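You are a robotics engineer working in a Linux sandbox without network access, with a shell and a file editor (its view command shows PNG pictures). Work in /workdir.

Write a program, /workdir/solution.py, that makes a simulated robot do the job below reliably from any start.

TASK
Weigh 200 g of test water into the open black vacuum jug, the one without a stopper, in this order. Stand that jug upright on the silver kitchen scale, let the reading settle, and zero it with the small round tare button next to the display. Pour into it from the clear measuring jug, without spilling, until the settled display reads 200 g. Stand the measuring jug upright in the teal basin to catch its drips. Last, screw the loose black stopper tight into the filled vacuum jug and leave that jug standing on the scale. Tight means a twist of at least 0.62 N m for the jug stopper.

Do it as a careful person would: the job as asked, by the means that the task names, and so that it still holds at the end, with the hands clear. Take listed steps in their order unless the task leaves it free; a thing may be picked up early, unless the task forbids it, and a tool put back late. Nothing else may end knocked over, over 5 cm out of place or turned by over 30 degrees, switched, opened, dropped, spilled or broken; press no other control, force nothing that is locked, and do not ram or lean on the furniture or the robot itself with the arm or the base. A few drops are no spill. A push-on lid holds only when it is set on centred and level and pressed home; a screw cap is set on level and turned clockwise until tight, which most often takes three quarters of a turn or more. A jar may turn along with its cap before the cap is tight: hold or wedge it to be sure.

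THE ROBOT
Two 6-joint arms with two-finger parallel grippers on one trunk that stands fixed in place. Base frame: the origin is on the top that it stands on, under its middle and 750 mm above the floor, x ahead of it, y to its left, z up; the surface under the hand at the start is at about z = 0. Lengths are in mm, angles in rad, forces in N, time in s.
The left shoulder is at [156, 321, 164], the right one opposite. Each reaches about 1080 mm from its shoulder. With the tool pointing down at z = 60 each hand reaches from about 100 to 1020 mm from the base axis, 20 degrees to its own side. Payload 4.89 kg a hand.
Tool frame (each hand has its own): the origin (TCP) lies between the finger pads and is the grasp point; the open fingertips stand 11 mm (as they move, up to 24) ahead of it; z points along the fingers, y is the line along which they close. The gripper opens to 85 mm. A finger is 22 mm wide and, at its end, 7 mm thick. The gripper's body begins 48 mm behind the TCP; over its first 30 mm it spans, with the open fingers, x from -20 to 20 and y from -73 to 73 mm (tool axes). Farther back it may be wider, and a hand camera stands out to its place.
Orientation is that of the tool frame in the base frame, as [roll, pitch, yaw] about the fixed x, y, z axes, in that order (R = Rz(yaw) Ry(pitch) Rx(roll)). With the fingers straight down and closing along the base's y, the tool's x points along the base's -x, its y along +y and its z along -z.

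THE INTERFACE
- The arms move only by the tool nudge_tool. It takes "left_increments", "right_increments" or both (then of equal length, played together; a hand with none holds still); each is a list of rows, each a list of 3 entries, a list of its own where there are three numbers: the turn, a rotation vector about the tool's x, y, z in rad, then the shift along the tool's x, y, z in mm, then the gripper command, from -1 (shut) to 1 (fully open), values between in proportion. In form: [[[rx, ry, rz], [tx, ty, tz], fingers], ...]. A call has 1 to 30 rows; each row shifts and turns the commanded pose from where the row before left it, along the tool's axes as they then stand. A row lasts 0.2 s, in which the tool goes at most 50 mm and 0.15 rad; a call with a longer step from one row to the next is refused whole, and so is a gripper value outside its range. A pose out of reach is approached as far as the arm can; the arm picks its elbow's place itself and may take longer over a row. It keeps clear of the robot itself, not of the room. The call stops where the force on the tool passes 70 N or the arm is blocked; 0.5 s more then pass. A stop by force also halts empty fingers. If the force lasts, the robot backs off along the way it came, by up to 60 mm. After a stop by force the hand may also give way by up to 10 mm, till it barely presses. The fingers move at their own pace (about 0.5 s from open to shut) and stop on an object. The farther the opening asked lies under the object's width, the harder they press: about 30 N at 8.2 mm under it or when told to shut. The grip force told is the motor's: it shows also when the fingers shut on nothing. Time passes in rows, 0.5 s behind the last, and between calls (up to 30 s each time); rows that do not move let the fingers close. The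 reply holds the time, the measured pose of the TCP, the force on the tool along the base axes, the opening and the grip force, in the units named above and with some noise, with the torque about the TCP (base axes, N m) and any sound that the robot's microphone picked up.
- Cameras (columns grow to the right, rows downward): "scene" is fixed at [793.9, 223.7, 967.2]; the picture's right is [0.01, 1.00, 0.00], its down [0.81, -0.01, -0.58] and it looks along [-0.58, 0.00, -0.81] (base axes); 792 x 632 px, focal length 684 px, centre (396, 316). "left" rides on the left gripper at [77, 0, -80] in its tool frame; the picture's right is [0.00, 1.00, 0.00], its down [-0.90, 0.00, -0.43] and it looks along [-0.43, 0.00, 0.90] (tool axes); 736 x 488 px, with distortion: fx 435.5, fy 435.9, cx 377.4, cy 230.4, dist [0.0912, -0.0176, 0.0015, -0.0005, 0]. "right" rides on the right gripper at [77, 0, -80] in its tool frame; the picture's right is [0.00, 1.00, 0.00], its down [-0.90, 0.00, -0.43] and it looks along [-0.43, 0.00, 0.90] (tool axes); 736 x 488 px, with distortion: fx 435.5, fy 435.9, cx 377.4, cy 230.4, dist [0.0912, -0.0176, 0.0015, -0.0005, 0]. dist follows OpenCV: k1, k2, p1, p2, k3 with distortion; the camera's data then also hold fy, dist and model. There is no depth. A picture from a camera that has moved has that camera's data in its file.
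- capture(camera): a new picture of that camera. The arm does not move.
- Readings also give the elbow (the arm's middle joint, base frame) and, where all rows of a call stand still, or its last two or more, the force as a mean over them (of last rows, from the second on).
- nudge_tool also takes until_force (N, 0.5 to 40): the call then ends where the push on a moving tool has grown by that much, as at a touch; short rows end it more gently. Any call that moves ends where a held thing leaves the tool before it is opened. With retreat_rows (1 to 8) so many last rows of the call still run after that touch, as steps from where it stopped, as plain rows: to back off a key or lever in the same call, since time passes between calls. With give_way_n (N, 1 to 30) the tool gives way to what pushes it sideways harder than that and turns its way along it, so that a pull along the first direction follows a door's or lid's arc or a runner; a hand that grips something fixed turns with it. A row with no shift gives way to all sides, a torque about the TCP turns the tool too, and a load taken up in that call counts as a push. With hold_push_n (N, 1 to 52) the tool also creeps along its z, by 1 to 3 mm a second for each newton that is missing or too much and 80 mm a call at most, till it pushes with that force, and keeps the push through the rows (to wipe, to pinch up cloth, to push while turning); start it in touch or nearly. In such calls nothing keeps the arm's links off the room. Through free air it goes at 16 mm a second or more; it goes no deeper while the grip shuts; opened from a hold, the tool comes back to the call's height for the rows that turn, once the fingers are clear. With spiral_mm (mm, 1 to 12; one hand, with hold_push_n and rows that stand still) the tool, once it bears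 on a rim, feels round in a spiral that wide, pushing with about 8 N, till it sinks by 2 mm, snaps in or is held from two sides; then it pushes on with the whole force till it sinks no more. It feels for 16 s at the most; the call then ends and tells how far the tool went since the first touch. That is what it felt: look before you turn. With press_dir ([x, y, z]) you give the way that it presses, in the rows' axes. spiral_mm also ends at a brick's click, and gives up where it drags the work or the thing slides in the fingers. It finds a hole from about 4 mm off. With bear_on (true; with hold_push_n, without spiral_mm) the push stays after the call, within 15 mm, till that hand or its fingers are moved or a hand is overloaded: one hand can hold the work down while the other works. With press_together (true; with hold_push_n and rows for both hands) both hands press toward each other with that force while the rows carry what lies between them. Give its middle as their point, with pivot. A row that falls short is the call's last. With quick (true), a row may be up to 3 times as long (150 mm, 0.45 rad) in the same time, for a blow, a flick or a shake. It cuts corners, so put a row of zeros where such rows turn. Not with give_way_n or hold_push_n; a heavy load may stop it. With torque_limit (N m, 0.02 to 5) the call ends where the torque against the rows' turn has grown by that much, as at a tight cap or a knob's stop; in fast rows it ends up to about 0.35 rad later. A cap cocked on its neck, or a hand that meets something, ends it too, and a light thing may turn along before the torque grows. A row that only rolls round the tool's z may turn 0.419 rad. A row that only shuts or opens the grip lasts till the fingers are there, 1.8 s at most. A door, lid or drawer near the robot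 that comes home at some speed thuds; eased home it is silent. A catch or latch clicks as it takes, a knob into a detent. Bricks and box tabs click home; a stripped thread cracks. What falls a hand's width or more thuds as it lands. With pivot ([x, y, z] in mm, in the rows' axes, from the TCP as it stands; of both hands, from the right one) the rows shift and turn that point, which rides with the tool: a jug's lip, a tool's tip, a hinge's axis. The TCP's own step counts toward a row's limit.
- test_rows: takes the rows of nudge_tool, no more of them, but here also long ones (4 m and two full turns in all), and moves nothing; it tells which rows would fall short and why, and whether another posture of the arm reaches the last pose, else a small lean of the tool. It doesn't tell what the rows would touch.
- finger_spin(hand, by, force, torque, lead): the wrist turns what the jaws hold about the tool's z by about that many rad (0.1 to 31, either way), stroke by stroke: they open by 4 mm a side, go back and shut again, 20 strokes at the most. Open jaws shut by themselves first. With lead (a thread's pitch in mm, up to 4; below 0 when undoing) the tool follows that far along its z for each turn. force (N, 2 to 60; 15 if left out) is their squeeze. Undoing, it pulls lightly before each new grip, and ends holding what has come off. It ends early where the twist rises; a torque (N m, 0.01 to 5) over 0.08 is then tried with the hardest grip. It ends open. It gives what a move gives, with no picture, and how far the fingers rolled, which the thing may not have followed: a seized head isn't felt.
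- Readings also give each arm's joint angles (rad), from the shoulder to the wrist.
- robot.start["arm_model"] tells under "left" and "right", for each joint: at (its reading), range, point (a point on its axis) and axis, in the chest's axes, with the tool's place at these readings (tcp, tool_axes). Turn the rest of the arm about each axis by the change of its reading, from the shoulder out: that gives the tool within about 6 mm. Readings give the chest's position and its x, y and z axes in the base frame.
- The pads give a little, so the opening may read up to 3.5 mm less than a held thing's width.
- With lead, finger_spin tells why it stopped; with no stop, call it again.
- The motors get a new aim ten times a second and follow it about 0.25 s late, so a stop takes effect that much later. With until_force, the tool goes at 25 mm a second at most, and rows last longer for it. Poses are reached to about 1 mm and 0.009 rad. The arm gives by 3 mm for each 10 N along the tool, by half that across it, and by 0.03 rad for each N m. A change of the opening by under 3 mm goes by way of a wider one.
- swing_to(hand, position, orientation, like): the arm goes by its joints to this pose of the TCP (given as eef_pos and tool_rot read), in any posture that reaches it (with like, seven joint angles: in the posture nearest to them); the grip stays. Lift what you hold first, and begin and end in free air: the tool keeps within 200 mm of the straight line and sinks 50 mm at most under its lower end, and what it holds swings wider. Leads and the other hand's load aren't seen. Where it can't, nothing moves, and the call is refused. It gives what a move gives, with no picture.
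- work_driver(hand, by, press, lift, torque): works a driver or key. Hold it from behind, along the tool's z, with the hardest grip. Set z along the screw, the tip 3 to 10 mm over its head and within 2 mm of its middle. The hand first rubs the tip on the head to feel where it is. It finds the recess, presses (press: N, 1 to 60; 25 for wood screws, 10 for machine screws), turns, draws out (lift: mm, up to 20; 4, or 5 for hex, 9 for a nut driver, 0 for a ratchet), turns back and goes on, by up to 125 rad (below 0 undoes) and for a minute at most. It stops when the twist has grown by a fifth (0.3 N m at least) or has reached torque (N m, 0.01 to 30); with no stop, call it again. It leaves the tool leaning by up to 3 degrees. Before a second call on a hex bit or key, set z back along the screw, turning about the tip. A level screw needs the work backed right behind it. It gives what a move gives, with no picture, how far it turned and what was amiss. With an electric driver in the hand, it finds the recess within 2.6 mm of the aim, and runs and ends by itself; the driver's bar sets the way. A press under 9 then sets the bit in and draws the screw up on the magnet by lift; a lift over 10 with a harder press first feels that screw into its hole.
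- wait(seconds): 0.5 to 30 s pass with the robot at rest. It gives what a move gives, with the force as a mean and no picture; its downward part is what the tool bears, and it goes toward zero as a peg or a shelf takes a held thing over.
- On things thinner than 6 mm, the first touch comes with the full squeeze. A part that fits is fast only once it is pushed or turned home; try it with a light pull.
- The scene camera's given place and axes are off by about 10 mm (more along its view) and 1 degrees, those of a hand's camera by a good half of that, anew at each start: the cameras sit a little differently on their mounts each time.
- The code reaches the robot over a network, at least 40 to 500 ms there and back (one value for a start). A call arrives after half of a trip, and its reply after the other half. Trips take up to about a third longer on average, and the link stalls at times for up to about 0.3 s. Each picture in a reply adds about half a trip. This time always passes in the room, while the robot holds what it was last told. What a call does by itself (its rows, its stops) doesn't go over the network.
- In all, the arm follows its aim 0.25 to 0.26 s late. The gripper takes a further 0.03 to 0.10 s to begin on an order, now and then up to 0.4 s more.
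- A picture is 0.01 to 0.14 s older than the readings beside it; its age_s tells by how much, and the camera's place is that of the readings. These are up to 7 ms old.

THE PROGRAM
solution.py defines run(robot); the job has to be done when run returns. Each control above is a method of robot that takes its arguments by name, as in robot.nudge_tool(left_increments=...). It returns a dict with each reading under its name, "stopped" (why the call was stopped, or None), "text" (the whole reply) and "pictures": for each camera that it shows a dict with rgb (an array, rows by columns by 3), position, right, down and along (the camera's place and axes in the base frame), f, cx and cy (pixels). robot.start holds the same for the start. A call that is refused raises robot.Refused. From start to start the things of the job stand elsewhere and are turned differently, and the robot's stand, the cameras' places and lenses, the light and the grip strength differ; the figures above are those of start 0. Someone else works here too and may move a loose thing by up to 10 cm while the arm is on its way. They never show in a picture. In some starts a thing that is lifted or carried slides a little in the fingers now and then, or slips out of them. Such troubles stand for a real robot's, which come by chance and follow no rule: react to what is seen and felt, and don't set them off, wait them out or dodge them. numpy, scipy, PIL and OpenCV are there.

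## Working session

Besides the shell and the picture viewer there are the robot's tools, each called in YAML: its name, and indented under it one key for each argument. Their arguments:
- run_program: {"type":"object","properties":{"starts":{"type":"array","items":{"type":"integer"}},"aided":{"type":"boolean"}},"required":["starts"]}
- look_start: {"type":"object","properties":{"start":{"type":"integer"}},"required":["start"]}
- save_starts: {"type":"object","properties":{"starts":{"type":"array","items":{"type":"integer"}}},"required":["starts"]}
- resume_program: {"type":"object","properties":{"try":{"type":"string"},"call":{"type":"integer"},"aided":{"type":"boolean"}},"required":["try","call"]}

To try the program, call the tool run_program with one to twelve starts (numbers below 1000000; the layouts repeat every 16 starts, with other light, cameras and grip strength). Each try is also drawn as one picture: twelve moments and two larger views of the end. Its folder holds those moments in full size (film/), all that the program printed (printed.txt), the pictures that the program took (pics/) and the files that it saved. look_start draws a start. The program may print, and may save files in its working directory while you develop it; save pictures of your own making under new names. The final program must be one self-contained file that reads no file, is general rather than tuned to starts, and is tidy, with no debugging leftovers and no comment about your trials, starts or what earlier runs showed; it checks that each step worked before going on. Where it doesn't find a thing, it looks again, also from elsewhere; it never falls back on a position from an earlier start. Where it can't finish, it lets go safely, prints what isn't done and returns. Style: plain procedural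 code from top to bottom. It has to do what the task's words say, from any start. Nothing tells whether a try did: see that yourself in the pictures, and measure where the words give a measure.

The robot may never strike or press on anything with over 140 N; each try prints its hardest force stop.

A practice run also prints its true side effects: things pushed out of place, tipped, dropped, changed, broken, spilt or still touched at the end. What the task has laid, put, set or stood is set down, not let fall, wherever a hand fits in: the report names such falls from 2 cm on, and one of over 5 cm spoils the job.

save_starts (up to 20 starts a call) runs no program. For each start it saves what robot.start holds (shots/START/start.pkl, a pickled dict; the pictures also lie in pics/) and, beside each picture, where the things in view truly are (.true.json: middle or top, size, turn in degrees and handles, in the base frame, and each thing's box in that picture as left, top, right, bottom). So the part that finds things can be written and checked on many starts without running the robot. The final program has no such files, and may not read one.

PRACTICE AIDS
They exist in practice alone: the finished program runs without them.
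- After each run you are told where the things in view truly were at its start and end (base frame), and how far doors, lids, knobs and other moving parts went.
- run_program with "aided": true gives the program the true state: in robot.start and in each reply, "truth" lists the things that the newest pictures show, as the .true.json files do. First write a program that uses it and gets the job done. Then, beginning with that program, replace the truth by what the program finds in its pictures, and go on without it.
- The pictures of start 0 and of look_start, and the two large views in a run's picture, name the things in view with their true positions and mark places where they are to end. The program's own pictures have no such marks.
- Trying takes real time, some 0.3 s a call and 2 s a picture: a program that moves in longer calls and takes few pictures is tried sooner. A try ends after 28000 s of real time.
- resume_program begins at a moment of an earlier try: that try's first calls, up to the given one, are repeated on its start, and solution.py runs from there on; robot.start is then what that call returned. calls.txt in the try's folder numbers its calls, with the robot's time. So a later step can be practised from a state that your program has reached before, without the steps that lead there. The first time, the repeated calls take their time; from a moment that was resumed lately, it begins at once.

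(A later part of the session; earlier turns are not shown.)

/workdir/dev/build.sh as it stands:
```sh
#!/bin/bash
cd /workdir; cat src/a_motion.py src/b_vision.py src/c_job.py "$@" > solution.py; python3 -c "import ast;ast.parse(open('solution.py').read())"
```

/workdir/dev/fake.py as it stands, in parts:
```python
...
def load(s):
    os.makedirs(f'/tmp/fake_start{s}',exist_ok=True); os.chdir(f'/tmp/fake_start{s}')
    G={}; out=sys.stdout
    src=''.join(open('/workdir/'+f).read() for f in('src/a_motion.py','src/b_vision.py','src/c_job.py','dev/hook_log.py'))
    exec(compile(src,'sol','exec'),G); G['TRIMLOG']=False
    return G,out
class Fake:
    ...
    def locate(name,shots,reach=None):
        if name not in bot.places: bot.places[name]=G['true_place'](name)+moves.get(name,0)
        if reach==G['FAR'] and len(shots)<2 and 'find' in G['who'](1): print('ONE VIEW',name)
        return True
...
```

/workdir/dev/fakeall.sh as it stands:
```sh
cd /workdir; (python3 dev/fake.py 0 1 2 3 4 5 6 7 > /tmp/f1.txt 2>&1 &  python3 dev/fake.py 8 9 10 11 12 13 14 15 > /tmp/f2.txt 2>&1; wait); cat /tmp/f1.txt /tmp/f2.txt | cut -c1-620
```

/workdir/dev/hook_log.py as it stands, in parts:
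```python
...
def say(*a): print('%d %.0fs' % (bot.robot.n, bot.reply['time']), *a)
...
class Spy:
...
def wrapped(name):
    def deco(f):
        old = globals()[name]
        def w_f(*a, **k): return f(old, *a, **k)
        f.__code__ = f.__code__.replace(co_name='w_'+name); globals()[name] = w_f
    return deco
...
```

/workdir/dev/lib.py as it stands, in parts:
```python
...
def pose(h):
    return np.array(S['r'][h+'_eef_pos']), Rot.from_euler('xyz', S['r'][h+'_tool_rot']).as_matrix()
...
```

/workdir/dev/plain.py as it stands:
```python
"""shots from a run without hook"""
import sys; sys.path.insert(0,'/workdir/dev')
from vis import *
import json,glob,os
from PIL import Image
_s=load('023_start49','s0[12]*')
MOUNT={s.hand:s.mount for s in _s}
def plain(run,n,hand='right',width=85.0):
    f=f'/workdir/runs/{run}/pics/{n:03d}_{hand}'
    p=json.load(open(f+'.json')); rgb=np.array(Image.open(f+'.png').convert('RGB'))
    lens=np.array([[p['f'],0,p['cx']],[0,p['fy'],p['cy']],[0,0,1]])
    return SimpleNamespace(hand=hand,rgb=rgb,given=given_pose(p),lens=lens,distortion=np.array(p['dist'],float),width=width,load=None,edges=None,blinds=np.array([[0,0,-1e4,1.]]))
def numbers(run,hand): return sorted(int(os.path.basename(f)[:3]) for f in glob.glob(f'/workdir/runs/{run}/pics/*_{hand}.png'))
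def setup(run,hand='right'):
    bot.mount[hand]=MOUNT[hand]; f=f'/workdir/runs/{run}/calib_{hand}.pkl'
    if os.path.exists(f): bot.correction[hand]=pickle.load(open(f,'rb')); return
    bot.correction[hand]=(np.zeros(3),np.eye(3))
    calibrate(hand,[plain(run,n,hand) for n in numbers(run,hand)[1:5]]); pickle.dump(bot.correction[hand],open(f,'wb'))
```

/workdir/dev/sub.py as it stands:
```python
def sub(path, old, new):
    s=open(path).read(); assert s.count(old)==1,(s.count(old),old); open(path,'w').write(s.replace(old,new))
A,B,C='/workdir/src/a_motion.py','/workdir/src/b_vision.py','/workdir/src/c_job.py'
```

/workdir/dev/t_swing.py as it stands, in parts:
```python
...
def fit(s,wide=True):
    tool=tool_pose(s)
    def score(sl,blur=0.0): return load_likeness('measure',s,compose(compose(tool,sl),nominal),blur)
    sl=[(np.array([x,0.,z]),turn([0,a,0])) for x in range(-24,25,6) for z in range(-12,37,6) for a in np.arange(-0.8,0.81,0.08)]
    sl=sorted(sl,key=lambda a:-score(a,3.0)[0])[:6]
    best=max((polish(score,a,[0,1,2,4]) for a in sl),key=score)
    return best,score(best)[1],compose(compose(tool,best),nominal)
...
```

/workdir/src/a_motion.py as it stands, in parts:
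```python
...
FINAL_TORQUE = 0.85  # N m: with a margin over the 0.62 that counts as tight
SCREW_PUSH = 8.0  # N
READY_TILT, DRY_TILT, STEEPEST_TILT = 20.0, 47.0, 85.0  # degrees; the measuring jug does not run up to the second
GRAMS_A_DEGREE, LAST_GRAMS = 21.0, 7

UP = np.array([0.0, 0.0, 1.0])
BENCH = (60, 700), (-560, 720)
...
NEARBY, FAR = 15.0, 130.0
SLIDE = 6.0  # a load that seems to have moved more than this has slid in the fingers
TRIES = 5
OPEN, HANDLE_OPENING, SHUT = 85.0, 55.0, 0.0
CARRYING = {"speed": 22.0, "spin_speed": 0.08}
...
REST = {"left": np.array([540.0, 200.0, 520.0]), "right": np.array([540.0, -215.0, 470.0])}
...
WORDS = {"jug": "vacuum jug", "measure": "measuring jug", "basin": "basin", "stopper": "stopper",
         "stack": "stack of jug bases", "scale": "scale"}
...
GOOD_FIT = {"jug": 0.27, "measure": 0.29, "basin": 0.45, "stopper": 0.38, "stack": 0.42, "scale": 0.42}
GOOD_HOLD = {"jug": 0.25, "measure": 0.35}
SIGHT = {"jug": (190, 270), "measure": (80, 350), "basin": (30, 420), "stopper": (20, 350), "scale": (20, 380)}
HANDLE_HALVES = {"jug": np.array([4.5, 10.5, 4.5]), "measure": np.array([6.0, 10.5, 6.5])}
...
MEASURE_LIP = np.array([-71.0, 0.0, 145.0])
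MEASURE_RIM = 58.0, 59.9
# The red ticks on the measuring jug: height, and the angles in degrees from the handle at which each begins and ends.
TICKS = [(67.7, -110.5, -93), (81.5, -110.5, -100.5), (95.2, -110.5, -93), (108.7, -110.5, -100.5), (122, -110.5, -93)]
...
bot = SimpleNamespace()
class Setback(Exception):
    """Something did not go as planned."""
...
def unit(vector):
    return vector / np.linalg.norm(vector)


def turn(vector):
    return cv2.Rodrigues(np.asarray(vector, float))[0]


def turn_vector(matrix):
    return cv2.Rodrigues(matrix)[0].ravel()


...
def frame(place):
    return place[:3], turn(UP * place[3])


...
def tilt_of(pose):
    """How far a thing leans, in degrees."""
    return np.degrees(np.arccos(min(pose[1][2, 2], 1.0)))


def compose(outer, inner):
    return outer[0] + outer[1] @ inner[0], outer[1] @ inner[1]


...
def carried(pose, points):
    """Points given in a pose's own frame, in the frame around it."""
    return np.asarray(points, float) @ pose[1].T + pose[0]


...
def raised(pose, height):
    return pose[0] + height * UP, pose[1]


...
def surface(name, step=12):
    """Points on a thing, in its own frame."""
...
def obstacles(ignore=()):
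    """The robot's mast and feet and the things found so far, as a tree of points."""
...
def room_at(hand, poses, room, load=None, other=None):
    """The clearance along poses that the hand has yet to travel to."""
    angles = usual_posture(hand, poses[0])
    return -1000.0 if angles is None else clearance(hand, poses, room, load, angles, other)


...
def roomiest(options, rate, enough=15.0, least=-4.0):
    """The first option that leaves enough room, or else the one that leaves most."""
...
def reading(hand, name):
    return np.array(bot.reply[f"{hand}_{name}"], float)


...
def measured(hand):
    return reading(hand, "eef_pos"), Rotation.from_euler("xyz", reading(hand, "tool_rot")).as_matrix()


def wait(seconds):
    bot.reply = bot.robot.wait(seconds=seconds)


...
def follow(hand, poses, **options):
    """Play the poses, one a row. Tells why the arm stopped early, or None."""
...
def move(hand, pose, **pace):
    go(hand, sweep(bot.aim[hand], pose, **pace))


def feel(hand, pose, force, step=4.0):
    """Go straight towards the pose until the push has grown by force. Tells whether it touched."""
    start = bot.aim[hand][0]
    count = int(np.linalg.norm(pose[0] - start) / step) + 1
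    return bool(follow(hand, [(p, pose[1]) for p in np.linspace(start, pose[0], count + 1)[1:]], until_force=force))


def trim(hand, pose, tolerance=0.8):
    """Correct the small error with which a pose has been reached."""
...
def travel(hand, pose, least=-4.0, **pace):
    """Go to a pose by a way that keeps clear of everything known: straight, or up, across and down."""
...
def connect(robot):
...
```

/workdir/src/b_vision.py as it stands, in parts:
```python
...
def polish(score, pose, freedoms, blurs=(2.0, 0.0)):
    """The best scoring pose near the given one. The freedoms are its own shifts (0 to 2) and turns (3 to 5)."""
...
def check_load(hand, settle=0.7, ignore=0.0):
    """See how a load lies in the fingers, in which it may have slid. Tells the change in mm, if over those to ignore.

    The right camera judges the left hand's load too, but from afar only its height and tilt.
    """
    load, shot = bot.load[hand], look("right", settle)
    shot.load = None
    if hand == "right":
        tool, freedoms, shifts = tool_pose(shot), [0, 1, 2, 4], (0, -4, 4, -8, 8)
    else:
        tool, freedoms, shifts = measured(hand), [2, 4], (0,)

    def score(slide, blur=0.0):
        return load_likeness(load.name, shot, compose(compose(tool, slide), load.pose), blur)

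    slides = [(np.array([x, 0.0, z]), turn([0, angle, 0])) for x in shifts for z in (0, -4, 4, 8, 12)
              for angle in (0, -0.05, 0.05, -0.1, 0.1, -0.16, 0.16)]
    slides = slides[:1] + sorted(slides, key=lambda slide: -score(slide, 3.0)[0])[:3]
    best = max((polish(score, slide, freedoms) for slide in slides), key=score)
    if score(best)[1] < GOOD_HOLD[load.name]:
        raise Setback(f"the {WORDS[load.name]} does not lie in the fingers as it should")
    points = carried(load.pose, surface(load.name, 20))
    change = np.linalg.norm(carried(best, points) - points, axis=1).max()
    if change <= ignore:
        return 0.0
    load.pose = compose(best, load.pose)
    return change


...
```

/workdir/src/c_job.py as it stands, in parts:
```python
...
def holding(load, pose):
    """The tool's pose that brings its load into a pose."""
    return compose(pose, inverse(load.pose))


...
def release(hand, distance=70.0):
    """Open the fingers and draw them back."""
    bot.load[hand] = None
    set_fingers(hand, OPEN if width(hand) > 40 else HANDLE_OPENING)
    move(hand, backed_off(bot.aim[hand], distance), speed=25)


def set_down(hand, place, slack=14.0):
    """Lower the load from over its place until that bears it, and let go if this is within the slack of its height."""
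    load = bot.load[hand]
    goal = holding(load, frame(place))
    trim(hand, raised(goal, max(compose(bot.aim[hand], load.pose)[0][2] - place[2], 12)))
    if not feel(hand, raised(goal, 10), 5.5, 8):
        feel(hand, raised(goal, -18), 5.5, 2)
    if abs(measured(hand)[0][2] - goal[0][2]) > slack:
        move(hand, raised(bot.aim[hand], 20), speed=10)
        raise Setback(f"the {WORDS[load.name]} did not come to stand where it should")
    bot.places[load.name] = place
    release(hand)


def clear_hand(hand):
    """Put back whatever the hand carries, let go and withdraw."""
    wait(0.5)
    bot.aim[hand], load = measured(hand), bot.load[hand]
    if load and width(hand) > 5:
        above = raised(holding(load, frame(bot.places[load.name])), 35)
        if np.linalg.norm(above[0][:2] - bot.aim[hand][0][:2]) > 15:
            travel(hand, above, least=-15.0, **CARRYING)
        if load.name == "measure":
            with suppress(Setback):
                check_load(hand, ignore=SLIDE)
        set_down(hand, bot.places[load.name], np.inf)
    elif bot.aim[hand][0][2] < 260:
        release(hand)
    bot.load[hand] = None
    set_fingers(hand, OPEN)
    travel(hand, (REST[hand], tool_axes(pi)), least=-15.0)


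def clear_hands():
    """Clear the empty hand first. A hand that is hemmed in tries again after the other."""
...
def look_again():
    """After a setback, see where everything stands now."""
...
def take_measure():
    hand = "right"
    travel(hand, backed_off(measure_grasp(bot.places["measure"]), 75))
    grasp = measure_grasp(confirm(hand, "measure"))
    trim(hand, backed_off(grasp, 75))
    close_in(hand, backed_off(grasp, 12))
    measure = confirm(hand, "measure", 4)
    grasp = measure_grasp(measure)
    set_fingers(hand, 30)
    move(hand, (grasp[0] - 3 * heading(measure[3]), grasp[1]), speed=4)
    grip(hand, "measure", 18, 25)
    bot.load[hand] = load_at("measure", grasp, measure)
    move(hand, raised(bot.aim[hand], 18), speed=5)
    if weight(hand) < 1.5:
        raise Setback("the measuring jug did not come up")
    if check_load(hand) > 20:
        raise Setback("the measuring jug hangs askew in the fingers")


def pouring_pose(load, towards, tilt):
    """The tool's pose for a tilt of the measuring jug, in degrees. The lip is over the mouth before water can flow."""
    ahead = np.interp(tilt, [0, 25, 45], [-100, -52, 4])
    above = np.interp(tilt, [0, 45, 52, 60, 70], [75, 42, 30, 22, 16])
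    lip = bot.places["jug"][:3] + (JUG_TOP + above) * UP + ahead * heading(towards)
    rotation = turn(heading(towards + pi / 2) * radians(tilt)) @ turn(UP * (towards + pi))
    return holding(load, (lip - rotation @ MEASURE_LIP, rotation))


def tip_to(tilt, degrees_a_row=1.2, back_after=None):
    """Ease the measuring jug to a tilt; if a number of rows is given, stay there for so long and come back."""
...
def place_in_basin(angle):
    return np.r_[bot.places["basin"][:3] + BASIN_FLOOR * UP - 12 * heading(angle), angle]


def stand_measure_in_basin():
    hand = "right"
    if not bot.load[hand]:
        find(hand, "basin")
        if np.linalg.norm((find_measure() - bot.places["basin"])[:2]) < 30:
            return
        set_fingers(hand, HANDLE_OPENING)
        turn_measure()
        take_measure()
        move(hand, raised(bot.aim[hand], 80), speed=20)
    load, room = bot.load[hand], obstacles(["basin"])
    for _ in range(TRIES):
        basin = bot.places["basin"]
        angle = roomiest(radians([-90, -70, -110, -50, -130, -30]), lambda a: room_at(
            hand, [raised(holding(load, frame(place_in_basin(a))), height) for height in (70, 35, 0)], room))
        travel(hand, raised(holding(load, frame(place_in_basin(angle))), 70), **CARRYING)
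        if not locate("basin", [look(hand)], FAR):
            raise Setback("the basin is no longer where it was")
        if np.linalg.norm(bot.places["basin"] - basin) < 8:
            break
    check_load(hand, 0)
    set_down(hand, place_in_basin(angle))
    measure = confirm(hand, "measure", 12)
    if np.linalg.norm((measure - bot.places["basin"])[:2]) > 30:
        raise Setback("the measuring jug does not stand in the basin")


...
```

```bash
cd /workdir && python - <<'E'
exec(open('dev/sub.py').read())
sub(A,'''GOOD_HOLD = {"jug": 0.25, "measure": 0.35}
''','''GOOD_HOLD, SURE_HOLD = {"jug": 0.25, "measure": 0.35}, 0.5
''')
sub(A,'''MEASURE_RIM = 58.0, 59.9
''','''MEASURE_HINGE = np.array([74.0, 0.0, 131.0])  # it swings about this point between the pads
MEASURE_FOOT, MEASURE_RIM = 48.5, (58.0, 59.9)
''')
sub(A,'''    return np.degrees(np.arccos(min(pose[1][2, 2], 1.0)))''','''    return np.degrees(np.arccos(np.clip(pose[1][2, 2], -1, 1)))''')
sub(B,'''    slides = [(np.array([x, 0.0, z]), turn([0, angle, 0])) for x in shifts for z in (0, -4, 4, 8, 12)
              for angle in (0, -0.05, 0.05, -0.1, 0.1, -0.16, 0.16)]
    slides = slides[:1] + sorted(slides, key=lambda slide: -score(slide, 3.0)[0])[:3]
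    best = max((polish(score, slide, freedoms) for slide in slides), key=score)
''','''    def fit(angles, count):
        slides = [(np.array([x, 0.0, z]), turn([0, a, 0])) for x in shifts for z in (0, -4, 4, 8, 12) for a in angles]
        slides = slides[:1] + sorted(slides, key=lambda slide: -score(slide, 3.0)[0])[:count]
        return max((polish(score, slide, freedoms) for slide in slides), key=score)

    best = fit((0, -0.05, 0.05, -0.1, 0.1, -0.16, 0.16), 3)
    if load.name == "measure" and score(best)[1] < SURE_HOLD:
        best = max(best, fit(np.arange(-0.95, 1.0, 0.06), 6), key=score)
''')
sub(B,'''"""See how a load lies in the fingers, in which it may have slid. Tells the change in mm, if over those to ignore.
''','''"""See how a load lies in the fingers, where it may slide or swing. Tells the change in mm, if over those to ignore.
''')
E
cat > dev/t_swing2.py <<'E'
from plain import *
import t_swing
def trial(s,true,believed):
    global look
    look=lambda *a: s
    g=check_load.__globals__; g['look']=look
    bot.load={'right':SimpleNamespace(name='measure',pose=believed),'left':None}
    t=time.time()
    try: c=check_load('right')
    except Setback: return 'FAIL'
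    P=surface('measure',20); e=np.linalg.norm(carried(bot.load['right'].pose,P)-carried(true,P),axis=1).max()
    return '%.0f(%.0fs)'%(e,time.time()-t)
H=np.array([74.,0,131])
for run,ns in (('026_start112',[199,250,370,383]),('026_start125',[228,478,495])):
    setup(run)
    for n in ns:
        s=plain(run,n,width=21.); b,q,P=t_swing.fit(s); true=compose(b,t_swing.nominal); out=[]
        for a in (-50,-38,-28,-20,-14,14,20,28,38,50):
            for dz in (0,-7):
                R=turn([0,radians(a),0]); bel=compose((np.array([0,0,dz]),np.eye(3)),compose(true,(H-R@H,R)))
                out.append('%d:%s'%(a,trial(s,true,bel)))
        print(run,n,'q %.2f'%q,*out,flush=True)
E
cd dev && timeout 570 python t_swing2.py
```

```text
026_start112 199 q 0.59 -50:0(6s) -50:0(6s) -38:0(6s) -38:0(6s) -28:0(6s) -28:0(6s) -20:0(7s) -20:0(6s) -14:0(2s) -14:0(2s) 14:0(2s) 14:0(2s) 20:0(6s) 20:0(7s) 28:0(6s) 28:0(7s) 38:0(6s) 38:0(6s) 50:0(7s) 50:0(6s)
026_start112 250 q 0.59 -50:4(6s) -50:1(6s) -38:1(5s) -38:0(6s) -28:1(7s) -28:4(6s) -20:1(6s) -20:3(6s) -14:2(2s) -14:4(2s) 14:2(2s) 14:3(2s) 20:3(2s) 20:3(8s) 28:1(6s) 28:4(6s) 38:4(6s) 38:3(7s) 50:2(7s) 50:4(6s)
026_start112 370 q 0.66 -50:0(6s) -50:0(6s) -38:0(5s) -38:1(5s) -28:0(5s) -28:1(6s) -20:0(6s) -20:22(2s) -14:0(2s) -14:1(2s) 14:7(2s) 14:9(1s) 20:0(6s) 20:1(6s) 28:1(6s) 28:0(6s) 38:0(6s) 38:0(5s) 50:0(5s) 50:0(5s)
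026_start112 383 q 0.67 -50:1(5s) -50:0(6s) -38:1(5s) -38:2(5s) -28:47(2s) -28:1(5s) -20:47(2s) -20:1(7s) -14:1(2s) -14:1(2s) 14:2(2s) 14:0(2s) 20:2(8s) 20:2(7s) 28:0(7s) 28:1(7s) 38:1(6s) 38:0(7s) 50:1(6s) 50:1(7s)
026_start125 228 q 0.59 -50:0(6s) -50:1(7s) -38:1(7s) -38:1(6s) -28:0(6s) -28:0(5s) -20:0(6s) -20:0(6s) -14:0(2s) -14:1(2s) 14:1(2s) 14:0(2s) 20:1(6s) 20:1(6s) 28:1(6s) 28:1(6s) 38:0(7s) 38:1(6s) 50:1(6s) 50:0(6s)
```

```bash
cd /workdir && python - <<'E'
exec(open('dev/sub.py').read())
sub(B,'''    if load.name == "measure" and score(best)[1] < SURE_HOLD:
''','''    if load.name == "measure" and (score(best)[1] < SURE_HOLD or np.linalg.norm(turn_vector(best[1])) > 0.12):
''')
E
cd dev && sed -i "s/for run,ns in .*/for run,ns in [(('026_start112',[370,383]),('026_start125',[478,495]))[int(sys.argv[1])]]:/; s/(-50,-38,-28,-20,-14,14,20,28,38,50)/(-45,-33,-28,-24,-20,-10,10,14,20,33)/" t_swing2.py && (OMP_NUM_THREADS=1 timeout 570 python t_swing2.py 0 & OMP_NUM_THREADS=1 timeout 570 python t_swing2.py 1; wait)
```

```text
026_start112 370 q 0.66 -45:0(5s) -45:0(6s) -33:1(6s) -33:0(6s) -28:0(6s) -28:1(6s) -24:1(6s) -24:1(6s) -20:0(6s) -20:1(6s) -10:1(6s) -10:1(7s) 10:0(6s) 10:1(6s) 14:0(7s) 14:0(6s) 20:0(6s) 20:1(6s) 33:0(6s) 33:1(7s)
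026_start125 478 q 0.53 -45:3(6s) -45:2(6s) -33:3(6s) -33:3(6s) -28:1(6s) -28:2(6s) -24:2(6s) -24:2(6s) -20:3(6s) -20:0(6s) -10:2(7s) -10:2(6s) 10:3(6s) 10:2(6s) 14:2(7s) 14:1(6s) 20:2(7s) 20:1(6s) 33:2(6s) 33:0(6s)
026_start112 383 q 0.67 -45:2(6s) -45:0(6s) -33:1(6s) -33:2(6s) -28:0(6s) -28:1(6s) -24:2(7s) -24:0(6s) -20:47(2s) -20:1(7s) -10:2(6s) -10:2(7s) 10:1(6s) 10:1(6s) 14:1(7s) 14:0(7s) 20:2(7s) 20:2(6s) 33:1(6s) 33:0(6s)
026_start125 495 q 0.65 -45:0(6s) -45:0(6s) -33:0(6s) -33:0(6s) -28:0(7s) -28:0(6s) -24:0(7s) -24:0(7s) -20:0(7s) -20:0(7s) -10:0(7s) -10:0(6s) 10:0(6s) 10:0(7s) 14:0(7s) 14:0(7s) 20:0(6s) 20:0(7s) 33:0(6s) 33:0(6s)
```

```bash
cd /workdir && python - <<'E'
exec(open('dev/sub.py').read())
sub(A,'''GRAMS_A_DEGREE, LAST_GRAMS = 21.0, 7
''','''GRAMS_A_DEGREE, LAST_GRAMS = 21.0, 7
STEEPEST_LEAN = 45.0  # degrees that the hand may lean as it sets something down
''')
sub(C,'''def set_down(hand, place, slack=14.0):
    """Lower the load from over its place until that bears it, and let go if this is within the slack of its height."""
    load = bot.load[hand]
    goal = holding(load, frame(place))
    trim(hand, raised(goal, max(compose(bot.aim[hand], load.pose)[0][2] - place[2], 12)))
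    if not feel(hand, raised(goal, 10), 5.5, 8):
        feel(hand, raised(goal, -18), 5.5, 2)
    if abs(measured(hand)[0][2] - goal[0][2]) > slack:
        move(hand, raised(bot.aim[hand], 20), speed=10)
        raise Setback(f"the {WORDS[load.name]} did not come to stand where it should")
    bot.places[load.name] = place
    release(hand)
''','''def landing(load, place):
    """The tool's pose in which its load touches down. A measuring jug that has swung far lands on its foot's edge."""
    edge = np.array([-MEASURE_FOOT, 0, 0])
    swing = turn([0, -radians(max(0, 180 - tilt_of(load.pose) - STEEPEST_LEAN)), 0])
    return holding(load, compose(frame(place), (edge - swing @ edge, swing)))


def touch_down(hand, place):
    """Lower the load from over its place until something bears it."""
    goal = landing(bot.load[hand], place)
    above = raised(goal, max(bot.aim[hand][0][2] - goal[0][2], 12))
    move(hand, above, speed=12, spin_speed=0.04)
    trim(hand, above)
    if not feel(hand, raised(goal, 10), 5.5, 8):
        feel(hand, raised(goal, -18), 5.5, 2)


def roll_upright(hand):
    """Roll the measuring jug from the edge of its foot onto the foot, under a light push. It turns between the pads."""
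    for _ in range(3):
        pose, (position, rotation) = compose(measured(hand), bot.load[hand].pose), bot.aim[hand]
        if tilt_of(pose) < 4:
            return
        axis = unit(np.cross(pose[1][:, 2], UP))
        lever = pose[1] @ MEASURE_HINGE - MEASURE_FOOT * np.cross(pose[1][:, 2], axis)
        angles = radians(tilt_of(pose)) * np.clip(np.linspace(-0.15, 1, 30), 0, 1)
        follow(hand, [(position + turn(axis * angle) @ lever - lever, rotation) for angle in angles],
               hold_push_n=ROLL_PUSH, press_dir=(-UP @ rotation).tolist())
        move(hand, raised(bot.aim[hand], 0.3 * ROLL_PUSH))
        check_load(hand)


def set_down(hand, place, slack=14.0):
    """Stand the load at its place and let go, if it stands upright and within the slack of the right height."""
    load = bot.load[hand]
    touch_down(hand, place)
    if load.name == "measure":
        with suppress(Setback):
            for _ in range(3):
                if not check_load(hand, ignore=10):
                    break
                move(hand, raised(bot.aim[hand], 25), speed=10)
                touch_down(hand, place)
            roll_upright(hand)
    stance = compose(measured(hand), load.pose)
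    if abs(stance[0][2] - place[2]) > slack or tilt_of(stance) > 15:
        move(hand, raised(bot.aim[hand], 20), speed=10)
        raise Setback(f"the {WORDS[load.name]} did not come to stand where it should")
    bot.places[load.name] = np.r_[stance[0][:2], place[2:]]
    release(hand)
''')
sub(A,'''SCREW_PUSH = 8.0  # N
''','''SCREW_PUSH, ROLL_PUSH = 8.0, 4.0  # N
''')
sub(C,'''        above = raised(holding(load, frame(bot.places[load.name])), 35)
        if np.linalg.norm(above[0][:2] - bot.aim[hand][0][:2]) > 15:
            travel(hand, above, least=-15.0, **CARRYING)
        if load.name == "measure":
            with suppress(Setback):
                check_load(hand, ignore=SLIDE)
        set_down''','''        if load.name == "measure":
            with suppress(Setback):
                check_load(hand, ignore=SLIDE)
        above = raised(landing(load, bot.places[load.name]), 60 if load.name == "measure" else 35)
        if np.linalg.norm(above[0][:2] - bot.aim[hand][0][:2]) > 15:
            travel(hand, above, least=-15.0, **CARRYING)
        set_down''')
sub(C,'''    load, room = bot.load[hand], obstacles(["basin"])
    for _ in range(TRIES):
        basin = bot.places["basin"]
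        angle = roomiest(radians([-90, -70, -110, -50, -130, -30]), lambda a: room_at(
            hand, [raised(holding(load, frame(place_in_basin(a))), height) for height in (70, 35, 0)], room))
        travel(hand, raised(holding(load, frame(place_in_basin(angle))), 70), **CARRYING)
        if not locate("basin", [look(hand)], FAR):
            raise Setback("the basin is no longer where it was")
        if np.linalg.norm(bot.places["basin"] - basin) < 8:
            break
    check_load(hand, 0)
    set_down(hand, place_in_basin(angle))
''','''    check_load(hand)
    load, room = bot.load[hand], obstacles(["basin"])
    for _ in range(TRIES):
        basin = bot.places["basin"]
        angle = roomiest(radians([-90, -70, -110, -50, -130, -30]), lambda a: room_at(
            hand, [raised(landing(load, place_in_basin(a)), height) for height in (110, 55, 0)], room))
        travel(hand, raised(landing(load, place_in_basin(angle)), 110), **CARRYING)
        if not locate("basin", [look(hand)], FAR):
            raise Setback("the basin is no longer where it was")
        if np.linalg.norm(bot.places["basin"] - basin) < 8:
            break
    check_load(hand, 0)
    set_down(hand, place_in_basin(angle))
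''')
sub(C,'''        move(hand, raised(bot.aim[hand], 80), speed=20)
    check_load''','''        move(hand, raised(bot.aim[hand], 100), speed=20)
    check_load''')
E
cat dev/fake.py; grep -n "'slides' in L" dev/hook_log.py
```

```text
# offline kinematic stand-in: perfect motion and perception, no physics; checks planning on all layouts
import sys, pickle, json, os, time, io, numpy as np
from scipy.spatial.transform import Rotation as Rot
def load(s):
    os.makedirs(f'/tmp/fake_start{s}',exist_ok=True); os.chdir(f'/tmp/fake_start{s}')
    G={}; out=sys.stdout
    src=''.join(open('/workdir/'+f).read() for f in('src/a_motion.py','src/b_vision.py','src/c_job.py','dev/hook_log.py'))
    exec(compile(src,'sol','exec'),G); G['TRIMLOG']=False
    return G,out
class Fake:
    Refused=RuntimeError
    def __init__(s,G,k):
        s.G=G; d=pickle.load(open(f'/workdir/shots/{k}/start.pkl','rb')); s.start=d; s.r=dict(d); s.r['pictures']={}; s.r['stopped']=None
        T={}
        for c in ['scene','left','right']:
            for t in json.load(open(f'/workdir/shots/{k}/pics/000_{c}.true.json'))['things']: T[t['name']]=t
        b=np.array(T['kitchen scale tare button']['centre'])+[67,52,0]
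        T['jug stopper']=dict(name='jug stopper',centre=b+[10,-160,0],foot_top_z=[0,33])
        T['jug base']=dict(name='jug base',centre=b+[0,-300,0])
        s.T=T; d['truth']=list(T.values()); s.pose={h:(np.array(d[h+'_eef_pos']),Rot.from_euler('xyz',d[h+'_tool_rot']).as_matrix()) for h in('left','right')}
        s.turned=0; s.g=0; s.tight={}
    def rep(s,t=0,stop=None):
        s.r['time']+=t+.25
        for h,(p,R) in s.pose.items():
            s.r[h+'_eef_pos']=p.tolist(); s.r[h+'_tool_rot']=Rot.from_matrix(R).as_euler('xyz').tolist(); s.r[h+'_mean force']=[0,0,-5]
        s.r["truth"]=[]; return dict(s.r,stopped=stop,text="")
    def nudge_tool(s,**kw):
        G=s.G; bot=G['bot']; n=0; st=[]; f=sys._getframe(1)
        while f: st.append(f.f_code.co_name); f=f.f_back
        for h in s.pose:
            for rv,t,g in kw.get(h+'_increments',[]):
                assert np.linalg.norm(t)<=50 and np.linalg.norm(rv)<=0.15,(rv,t); n+=1
                p,R=s.pose[h]; p=p+R@t; R=R@Rot.from_rotvec(rv).as_matrix(); w=42.5*(g+1)
                if w==0: w=s.r[h+'_width'] if 'set_fingers' not in st else 0 if 'zero_scale' in st else 78 if 'stand_jug_on_scale' in st else 71 if 'take_stopper' in st or h=='left' else 21.6
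                s.r[h+'_width']=w; L=bot.load[h]
                if 'until_force' in kw and L:
                    floor={'jug':18,'measure':4,'stopper':207}[L.name] if 'clear_hands' not in st else 0
                    if G['compose']((p,R),L.pose)[0][2]<floor-.5: return s.rep(n*.2+.5,'as much as was asked')
                if 'torque_limit' in kw:
                    s.turned+=rv[2]; p=p-[0,0,rv[2]*.64]
                    if s.turned>6.5: return s.rep(n*.2+.5,'torque grew as much as was asked')
                s.pose[h]=(p,R)
                q=G['posture'](h,(p,R),s.r[h+'_joint angles'],False)
                if q is None or G['posture'](h,(p,R),q) is None: print('UNREACH',h,p,q,st[3:7])
                if q is not None: s.r[h+'_joint angles']=q.tolist(); s.audit(h,q,st)
        return s.rep(n*.2+.5)
    def swing_to(s,hand,position,orientation,like):
        s.pose[hand]=(np.array(position),Rot.from_euler('xyz',orientation).as_matrix()); s.r[hand+'_joint angles']=like; s.audit(hand,np.array(like),['survey']); print('SWING',np.round(position)); return s.rep(2)
    def audit(s,h,q,st):
        G=s.G; bot=G['bot']; B=G['arm_balls'](h,q); L=[l.name for l in bot.load.values() if l]
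        step=[x for x in st if x in [f.__name__ for _,f in G['STEPS']]+['clear_hands']][0]
        for n in ('jug','stack','measure'):
            if n in L: continue
            P=G['on_thing'](bot.places.get(n,G['true_place'](n)),G['surface'](n,20))
            d=(np.linalg.norm(B[:,None,:3]-P[None],axis=2).min(1)-B[:,3]); k=(step,h[0],n)
            if d.min()<12 and d.min()<s.tight.get(k,(99,))[0]: s.tight[k]=(round(d.min()),int(d.argmin()))
        d=np.hypot(B[:,0],B[:,1])-B[:,3]-14; k=(step,h[0],'mast')
        if d.min()<12 and d.min()<s.tight.get(k,(99,))[0]: s.tight[k]=(round(d.min()),int(d.argmin()))
    def test_rows(s,**kw):
        assert all(len(v)<=30 for v in kw.values()); return dict(text='ok')
    def wait(s,seconds): return s.rep(seconds)
def stub(G,F,moves={}):
    bot=G['bot']
    def locate(name,shots,reach=None):
        if name not in bot.places: bot.places[name]=G['true_place'](name)+moves.get(name,0)
        if reach==G['FAR'] and len(shots)<2 and 'find' in G['who'](1): print('ONE VIEW',name)
        return True
    def grams():
        if not bot.tare_pressed: return 500
        F.g=max(F.g,int((bot.brink-55)*19)); return F.g
    from types import SimpleNamespace as NS
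    G.update(locate=locate,look=lambda h,s=.7:(s and G['wait'](s),NS(hand=h))[1],calibrate=lambda h,s:None,check_load=lambda h,s=0,ignore=0:0,edge_marks=lambda s,l,*a:(0,999),grams_shown=grams)
if __name__=='__main__':
    for k in map(int,sys.argv[1:]):
        G,out=load(k); t=time.time(); F=Fake(G,k); stub(G,F)
        G['run'](F); sys.stdout=out
        import re
        L=[re.sub(r'^\d+ \d+s +','',l.strip()) if ' end' not in l else l.strip() for l in open('log.txt') if not re.search(r's (shut|touch|weight|turn)',l)]
        print('==',k,'%.0fs'%(time.time()-t),' | '.join(L).replace('room ','').replace('travel<try_travel','tt'),'TIGHT',F.tight,flush=True)
9:        if 'best' in L and 'slides' in L:
```

```bash
cd /workdir && sed -i "s/if 'best' in L and 'slides' in L:/if 'best' in L and 'fit' in L:/" dev/hook_log.py && cd dev && python - <<'E'
from plain import *
import t_swing
run='026_start112'; setup(run,'left'); setup(run,'right')
s=plain(run,351,width=21.); b,q,P=t_swing.fit(s)
sc=np.array([173.,125,0,0])
places=dict(scale=sc,jug=np.array([257.,180,18,radians(1)]),measure=np.array([420.,-73,0,-pi/2]),basin=np.array([460.,157,0,0]),stopper=np.array([250.,17,0,0]),stack=np.array([240.,-123,0,0]))
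pickle.dump(dict(correction=dict(bot.correction),places=places,load=compose(b,t_swing.nominal)),open('/workdir/dev/state112.pkl','wb'))
print(bot.correction['left'][0],bot.correction['right'][0])
E
cd /workdir; cat > dev/exp13.py <<'E'

# experiment: go on from the end of the pour in 026_start112
MODE = 'seen'
def run(robot):
    spy = Spy(robot); now = robot.start
    spy.start = pickle.load(open('/workdir/shots/0/start.pkl', 'rb')); connect(spy); bot.reply = now
    d = pickle.load(open('/workdir/dev/state112.pkl', 'rb'))
    bot.correction, bot.places = d['correction'], d['places']
    wait(0.5)
    bot.aim = {hand: measured(hand) for hand in REST}; bot.opening['right'] = SHUT
    bot.load['right'] = SimpleNamespace(name='measure', pose=d['load']); bot.tare_pressed = True; bot.tilt = READY_TILT
    real = check_load
    if MODE == 'late':
        calls = [0]
        def w_blind(*a, **k):
            calls[0] += 1
            return real(*a, **k) if calls[0] > 2 else 0.0
        globals()['check_load'] = w_blind
    try:
        if MODE == 'back':
            clear_hands(); look_again()
        for k in range(2):
            try:
                stand_measure_in_basin(); say('OK'); break
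            except Setback as e:
                say('SETBACK', e); clear_hands(); look_again()
    except Exception: traceback.print_exc(file=sys.stdout)
    say('end')
E
cat >> dev/hook_log.py <<'E'
@wrapped('follow')
def _(old, hand, poses, **k):
    p = measured(hand)[0]; r = old(hand, poses, **k)
    if 'press_dir' in k: say('ROLL from', p, 'asked', poses[-1][0]-poses[0][0], 'went', measured(hand)[0]-p, reading(hand, 'force'), reading(hand, 'torque'), r)
    return r
E
bash dev/fakeall.sh; bash dev/build.sh dev/hook_log.py dev/exp13.py
```

```text
[-3.34 -4.72 -5.12] [ 0.27  0.44 -0.46]
== 0 8s zero_scale 41 21 | The display reads 203 g. | The job is done. | 262 458s end TIGHT {}
== 1 9s tt<find 12 -59 | tt<find 12 -92 | zero_scale 57 18 | The display reads 203 g. | rest<insert_stopper 5 23 | The job is done. | 267 459s end TIGHT {('stand_jug_on_scale', 'l', 'jug'): (9, 0)}
== 2 8s zero_scale 60 14 | The display reads 203 g. | The job is done. | 278 483s end TIGHT {('zero_scale', 'l', 'jug'): (10, 20), ('pour', 'r', 'stack'): (10, 0)}
== 3 10s tt<stand_jug_on_scale 8 12 | travel<rest<stand_jug_on_scale 8 11 | zero_scale 60 7 | The display reads 203 g. | The job is done. | 289 508s end TIGHT {('survey', 'l', 'jug'): (12, 0), ('stand_jug_on_scale', 'r', 'stack'): (6, 0), ('zero_scale', 'l', 'jug'): (7, 20), ('pour', 'r', 'stack'): (9, 0)}
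== 4 8s zero_scale 41 16 | The display reads 203 g. | rest<insert_stopper 5 21 | The job is done. | 264 468s end TIGHT {('survey', 'l', 'jug'): (6, 0), ('zero_scale', 'l', 'jug'): (11, 20)}
== 5 9s tt<find 12 -38 | tt<find 12 -76 | zero_scale 59 18 | The display reads 203 g. | The job is done. | 266 483s end TIGHT {('stand_jug_on_scale', 'l', 'jug'): (9, 0)}
== 6 8s zero_scale 60 14 | The display reads 203 g. | The job is done. | 264 469s end TIGHT {}
== 7 10s plan_jug_move<stand_jug_on_scale 61 20 | zero_scale 60 14 | The display reads 203 g. | The job is done. | 278 486s end TIGHT {('zero_scale', 'l', 'jug'): (11, 20)}
== 8 8s SWING [ 63. 796. 569.] | SWING [-83. 545. 662.] | SWING [ -9. 270. 683.] | SWING [243. 126. 633.] | SWING [540. 200. 520.] | zero_scale 60 10 | The display reads 203 g. | The job is done. | 294 505s end TIGHT {('zero_scale', 'l', 'jug'): (4, 20)}
== 9 7s zero_scale 41 21 | The display reads 203 g. | The job is done. | 264 468s end TIGHT {}
== 10 7s zero_scale 44 18 | The display reads 203 g. | The job is done. | 259 455s end TIGHT {}
== 11 10s tt<find 12 -13 | tt<find 12 -81 | travel<rest<stand_jug_on_scale 8 15 | zero_scale 60 7 | The display reads 203 g. | The job is done. | 287 507s end TIGHT {('stand_jug_on_scale', 'r', 'stack'): (7, 0), ('zero_scale', 'l', 'jug'): (7, 20), ('pour', 'r', 'stack'): (9, 0)}
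== 12 8s zero_scale 57 18 | The display reads 203 g. | rest<insert_stopper 5 28 | tt<find 14 14 | The job is done. | 268 474s end TIGHT {}
== 13 11s tt<find 12 13 | zero_scale 60 12 | travel<pour 14 15 | The display reads 203 g. | The job is done. | 298 514s end TIGHT {('survey', 'r', 'stack'): (11, 0), ('zero_scale', 'l', 'jug'): (4, 20), ('pour', 'r', 'stack'): (8, 0)}
== 14 10s tt<find 12 1 | zero_scale 60 12 | rest<zero_scale 5 12 | travel<zero_scale 14 12 | travel<face_display<zero_scale 14 14 | The display reads 203 g. | The job is done. | 279 493s end TIGHT {('zero_scale', 'l', 'jug'): (4, 20), ('pour', 'r', 'stack'): (9, 0)}
== 15 9s zero_scale 60 14 | The display reads 203 g. | rest<insert_stopper 5 17 | tt<find 14 5 | tt<find 14 9 | travel<take_stopper<insert_stopper 14 13 | The job is done. | 271 474s end TIGHT {('insert_stopper', 'r', 'mast'): (10, 24)}
```

resume_program:
  try: "026_start112"
  call: 328

```text
start 112: the program ran to its end; ended at 507 s after 27 calls; force stops 0; side effects: none; picture: runs/027_start112/film.png
truly, at the start (base frame, mm): vacuum jug middle [346.0, 396.0, 100.0], turned -179.0 degrees; kitchen scale pan top [258.0, 177.0, 18.0], turned -90.0 degrees; kitchen scale tare button middle [173.0, 125.0, 19.0], slid to -0.0 (shut 0.0, open 2.0); measuring jug middle [420.0, -88.0, 73.0], turned -90.0 degrees; basin top [460.0, 157.0, 4.0], turned -90.0 degrees; tester head middle [537.0, 580.0, 394.0], slid to 0.0 (shut 0.0, open 107.0); limit switch plunger middle [600.0, 526.0, 265.0], slid to -0.0 (shut 0.0, open 8.0); yellow test button middle [414.0, 770.0, 95.0], slid to -0.0 (shut 0.0, open 4.0); leak tester plug middle [623.0, 780.0, 100.0], turned -90.0 degrees
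truly, at the end (base frame, mm): vacuum jug middle [276.0, 180.0, 118.0], turned -179.0 degrees; kitchen scale tare button middle [173.0, 125.0, 19.0], slid to -0.0 (shut 0.0, open 2.0); measuring jug middle [460.0, 141.0, 77.0], turned -90.0 degrees; basin top [460.0, 152.0, 4.0], turned -90.0 degrees; plastic basin middle [460.0, 152.0, 28.0], turned -90.0 degrees; ink pad middle [600.0, -53.0, 8.0], turned -90.0 degrees; batch card middle [600.0, 107.0, 0.0], turned -87.0 degrees; jug stopper middle [250.0, 17.0, 16.0], turned -90.0 degrees; rubber stamp middle [600.0, -163.0, 39.0], turned -90.0 degrees; jug base middle [240.0, -123.0, 90.0], turned 78.0 degrees; pressure screw middle [240.0, -123.0, 81.0], turned to -0.0 degrees (shut 0.0, open 180.0); jug base middle [240.0, -123.0, 66.0], turned -88.0 degrees; jug base middle [240.0, -123.0, 42.0], turned -9.0 degrees; kitchen scale middle [240.0, 177.0, 9.0], turned -90.0 degrees; jug base middle [240.0, -123.0, 18.0], turned 135.0 degrees; sticker middle [625.0, 259.0, 4.0], turned -90.0 degrees
truly, parts that move: kitchen scale tare button slides from 0 (shut) to 2 (open) mm: -0 at the start, -0 to 1.6 on the way, -0 at the end; tester head slides from 0 (shut) to 107 (open) mm: 0 at the start, 0 to 0 on the way, 0 at the end; limit switch plunger slides from 0 (shut) to 8 (open) mm: -0 at the start, -0 to -0 on the way, -0 at the end; yellow test button slides from 0 (shut) to 4 (open) mm: -0 at the start, -0 to -0 on the way, -0 at the end; red main switch turns from 0 (shut) to 90 (open) degrees: 90 at the start, 90 to 90 on the way, 90 at the end; pressure screw turns from 0 (shut) to 180 (open) degrees: -0 at the start, -0 to -0 on the way, -0 at the end; green start button slides from 0 (shut) to 4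 (open) mm: -0 at the start, -0 to -0 on the way, -0 at the end
```

```bash
cd /workdir && cat runs/027_start112/log.txt && ls runs/027_start112 && tail -30 runs/027_start112/calls.txt | tr '\n' ';'
```

```text
3 448s load measure stand_measure_in_basin change 0.8 q 0.61 [ 0.1 -0.6  0.2] -0.1 w 21.9 
8 457s place basin locate<stand_measure_in_basin 1 130.0 [459.1 158.2   0.    0. ] q 0.64  
9 457s load measure stand_measure_in_basin change 130.6 q 0.65 [ 7.2 -0.8 -2.5] -42.9 w 21.9 
13 473s touch right touch_down<set_down<stand_measure_in_basin [460.7 176.1 178.6] short by [-0.13  0.72 16.26] [ 0.3 -1.2 -2.5]
15 474s load measure set_down<stand_measure_in_basin change 1.0- q 0.71 [ 0.5  0.2 -0.6] -0.1 w 21.9 
16 483s ROLL from [460.7 176.1 178.7] asked [  0.34 -89.65 -45.32] went [  0.5 -88.7 -29.8] [ 0.1 -0.1 -0.2] [0.17 0.04 0.04] None
19 485s load measure roll_upright<set_down<stand_measure_in_basin change 74.8 q 0.61 [-0.2 -0.   4.5] 23.3 w 21.9 
20 497s ROLL from [460.4  86.5 149.1] asked [ -0.13 -22.46 -17.86] went [  0.1 -21.6  -5.2] [-0.8  3.1  3. ] [ 0.18 -0.04  0.01] None
23 499s load measure roll_upright<set_down<stand_measure_in_basin change 18.6 q 0.57 [ 0.5  1.  -0.7] 5.6 w 21.9 
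27 506s place measure locate<confirm<stand_measure_in_basin 1 15.0 [459.3 154.2   4.  -90.1] q 0.42  
27 506s OK
27 506s end
calls.txt
film
film.png
log.txt
pics
printed.txt
s003_r_check_load_stand_measure_in_basin.pkl
s008_r_stand_measure_in_basin.pkl
s009_r_check_load_stand_measure_in_basin.pkl
s015_r_check_load_set_down.pkl
s019_r_check_load_roll_upright.pkl
s023_r_check_load_roll_upright.pkl
s027_r_confirm_measure.pkl
solution.py
326 444.1 s capture;327 445.6 s wait;328 445.7 s capture;329 446.9 s wait;330 448.2 s wait;331 448.4 s capture;332 450.2 s test_rows;333 450.4 s test_rows;334 455.4 s nudge_tool;335 456.8 s wait;336 456.9 s capture;337 457.2 s capture;338 466.3 s nudge_tool;339 467.4 s wait;340 470.3 s nudge_tool;341 473.0 s nudge_tool;342 474.3 s wait;343 474.4 s capture;344 482.6 s nudge_tool;345 483.5 s nudge_tool;346 484.8 s wait;347 484.9 s capture;348 497.1 s nudge_tool;349 498.0 s nudge_tool;350 499.3 s wait;351 499.4 s capture;352 503.3 s nudge_tool;353 504.9 s nudge_tool;354 506.3 s wait;355 506.4 s capture;
```

View /workdir/runs/027_start112/film.png

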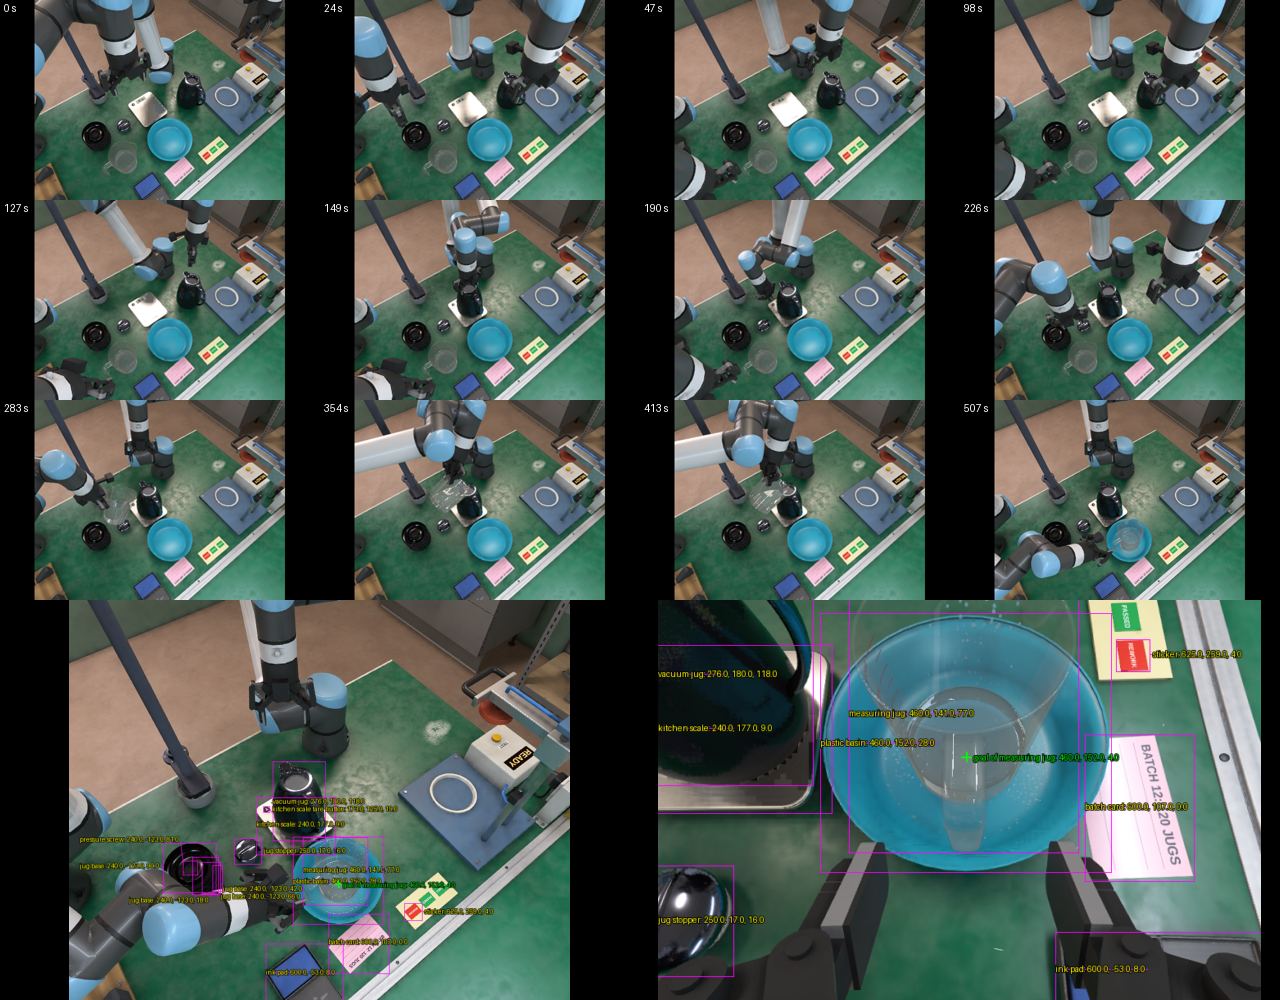

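```bash
cd /workdir && python - <<'E'
exec(open('dev/sub.py').read())
sub(A,'''SCREW_PUSH, ROLL_PUSH = 8.0, 4.0  # N
''','''LIGHT_PUSH = 8.0  # N
''')
s=open(C).read().replace('SCREW_PUSH','LIGHT_PUSH').replace('ROLL_PUSH','LIGHT_PUSH'); open(C,'w').write(s)
sub(C,'''        angles = radians(tilt_of(pose)) * np.clip(np.linspace(-0.15, 1, 30), 0, 1)
''','''        angles = radians(np.arange(0, tilt_of(pose), 0.4))
''')
E
sed -i "s/^MODE = .*/MODE = 'late'/" dev/exp13.py && bash dev/build.sh dev/hook_log.py dev/exp13.py
```

```text
(no output)
```

resume_program:
  try: "026_start112"
  call: 328

```text
start 112: the program ran to its end; ended at 496 s after 34 calls; force stops 0; side effects: none; picture: runs/028_start112/film.png
truly, at the start (base frame, mm): vacuum jug middle [346.0, 396.0, 100.0], turned -179.0 degrees; kitchen scale pan top [258.0, 177.0, 18.0], turned -90.0 degrees; kitchen scale tare button middle [173.0, 125.0, 19.0], slid to -0.0 (shut 0.0, open 2.0); measuring jug middle [420.0, -88.0, 73.0], turned -90.0 degrees; basin top [460.0, 157.0, 4.0], turned -90.0 degrees; tester head middle [537.0, 580.0, 394.0], slid to 0.0 (shut 0.0, open 107.0); limit switch plunger middle [600.0, 526.0, 265.0], slid to -0.0 (shut 0.0, open 8.0); yellow test button middle [414.0, 770.0, 95.0], slid to -0.0 (shut 0.0, open 4.0); leak tester plug middle [623.0, 780.0, 100.0], turned -90.0 degrees
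truly, at the end (base frame, mm): vacuum jug middle [276.0, 180.0, 118.0], turned -179.0 degrees; kitchen scale tare button middle [173.0, 125.0, 19.0], slid to -0.0 (shut 0.0, open 2.0); measuring jug middle [461.0, 154.0, 77.0], turned -90.0 degrees; basin top [460.0, 157.0, 4.0], turned -90.0 degrees; plastic basin middle [460.0, 157.0, 28.0], turned -90.0 degrees; ink pad middle [600.0, -53.0, 8.0], turned -90.0 degrees; batch card middle [600.0, 107.0, 0.0], turned -87.0 degrees; jug stopper middle [250.0, 17.0, 16.0], turned -90.0 degrees; rubber stamp middle [600.0, -163.0, 39.0], turned -90.0 degrees; jug base middle [240.0, -123.0, 90.0], turned 78.0 degrees; pressure screw middle [240.0, -123.0, 81.0], turned to -0.0 degrees (shut 0.0, open 180.0); jug base middle [240.0, -123.0, 66.0], turned -88.0 degrees; kitchen scale middle [240.0, 177.0, 9.0], turned -90.0 degrees; jug base middle [240.0, -123.0, 42.0], turned -9.0 degrees; jug base middle [240.0, -123.0, 18.0], turned 135.0 degrees; sticker middle [625.0, 259.0, 4.0], turned -90.0 degrees
truly, parts that move: kitchen scale tare button slides from 0 (shut) to 2 (open) mm: -0 at the start, -0 to -0 on the way, -0 at the end; tester head slides from 0 (shut) to 107 (open) mm: 0 at the start, 0 to 0 on the way, 0 at the end; limit switch plunger slides from 0 (shut) to 8 (open) mm: -0 at the start, -0 to -0 on the way, -0 at the end; yellow test button slides from 0 (shut) to 4 (open) mm: -0 at the start, -0 to -0 on the way, -0 at the end; pressure screw turns from 0 (shut) to 180 (open) degrees: -0 at the start, -0 to -0 on the way, -0 at the end
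```

```bash
cd /workdir && cat runs/028_start112/log.txt; sed -i "s/^MODE = .*/MODE = 'seen'/" dev/exp13.py && bash dev/build.sh dev/hook_log.py dev/exp13.py
```

```text
6 454s place basin locate<stand_measure_in_basin 1 130.0 [459.2 157.4   0.    0. ] q 0.72  
10 462s touch right touch_down<set_down<stand_measure_in_basin [458.8  85.7 143.7] short by [-0.64  0.8  25.83] [ 0.   0.3 -2.7]
12 464s load measure set_down<stand_measure_in_basin change 14.3 q 0.58 [ 1.  -0.9 -0.5] -4.7 w 21.6 
19 475s touch right touch_down<set_down<stand_measure_in_basin [461.3  83.9 141.8] short by [ 1.01 -0.54 24.92] [-0.6  0.8 -2. ]
21 476s load measure set_down<stand_measure_in_basin change 11.6 q 0.60 [ 0.4  0.  -0.6] -3.7 w 21.6 
28 488s touch right touch_down<set_down<stand_measure_in_basin [461.5  83.7 133.8] short by [ 1.24 -0.81 17.64] [-0.2 -0.5 -2.2]
30 490s load measure set_down<stand_measure_in_basin change 3.4- q 0.59 [-1.4 -0.9  2.9] 0.1 w 21.6 
34 495s place measure locate<confirm<stand_measure_in_basin 1 15.0 [460.3 167.5   4.  -89.7] q 0.38  
34 495s OK
34 495s end
```

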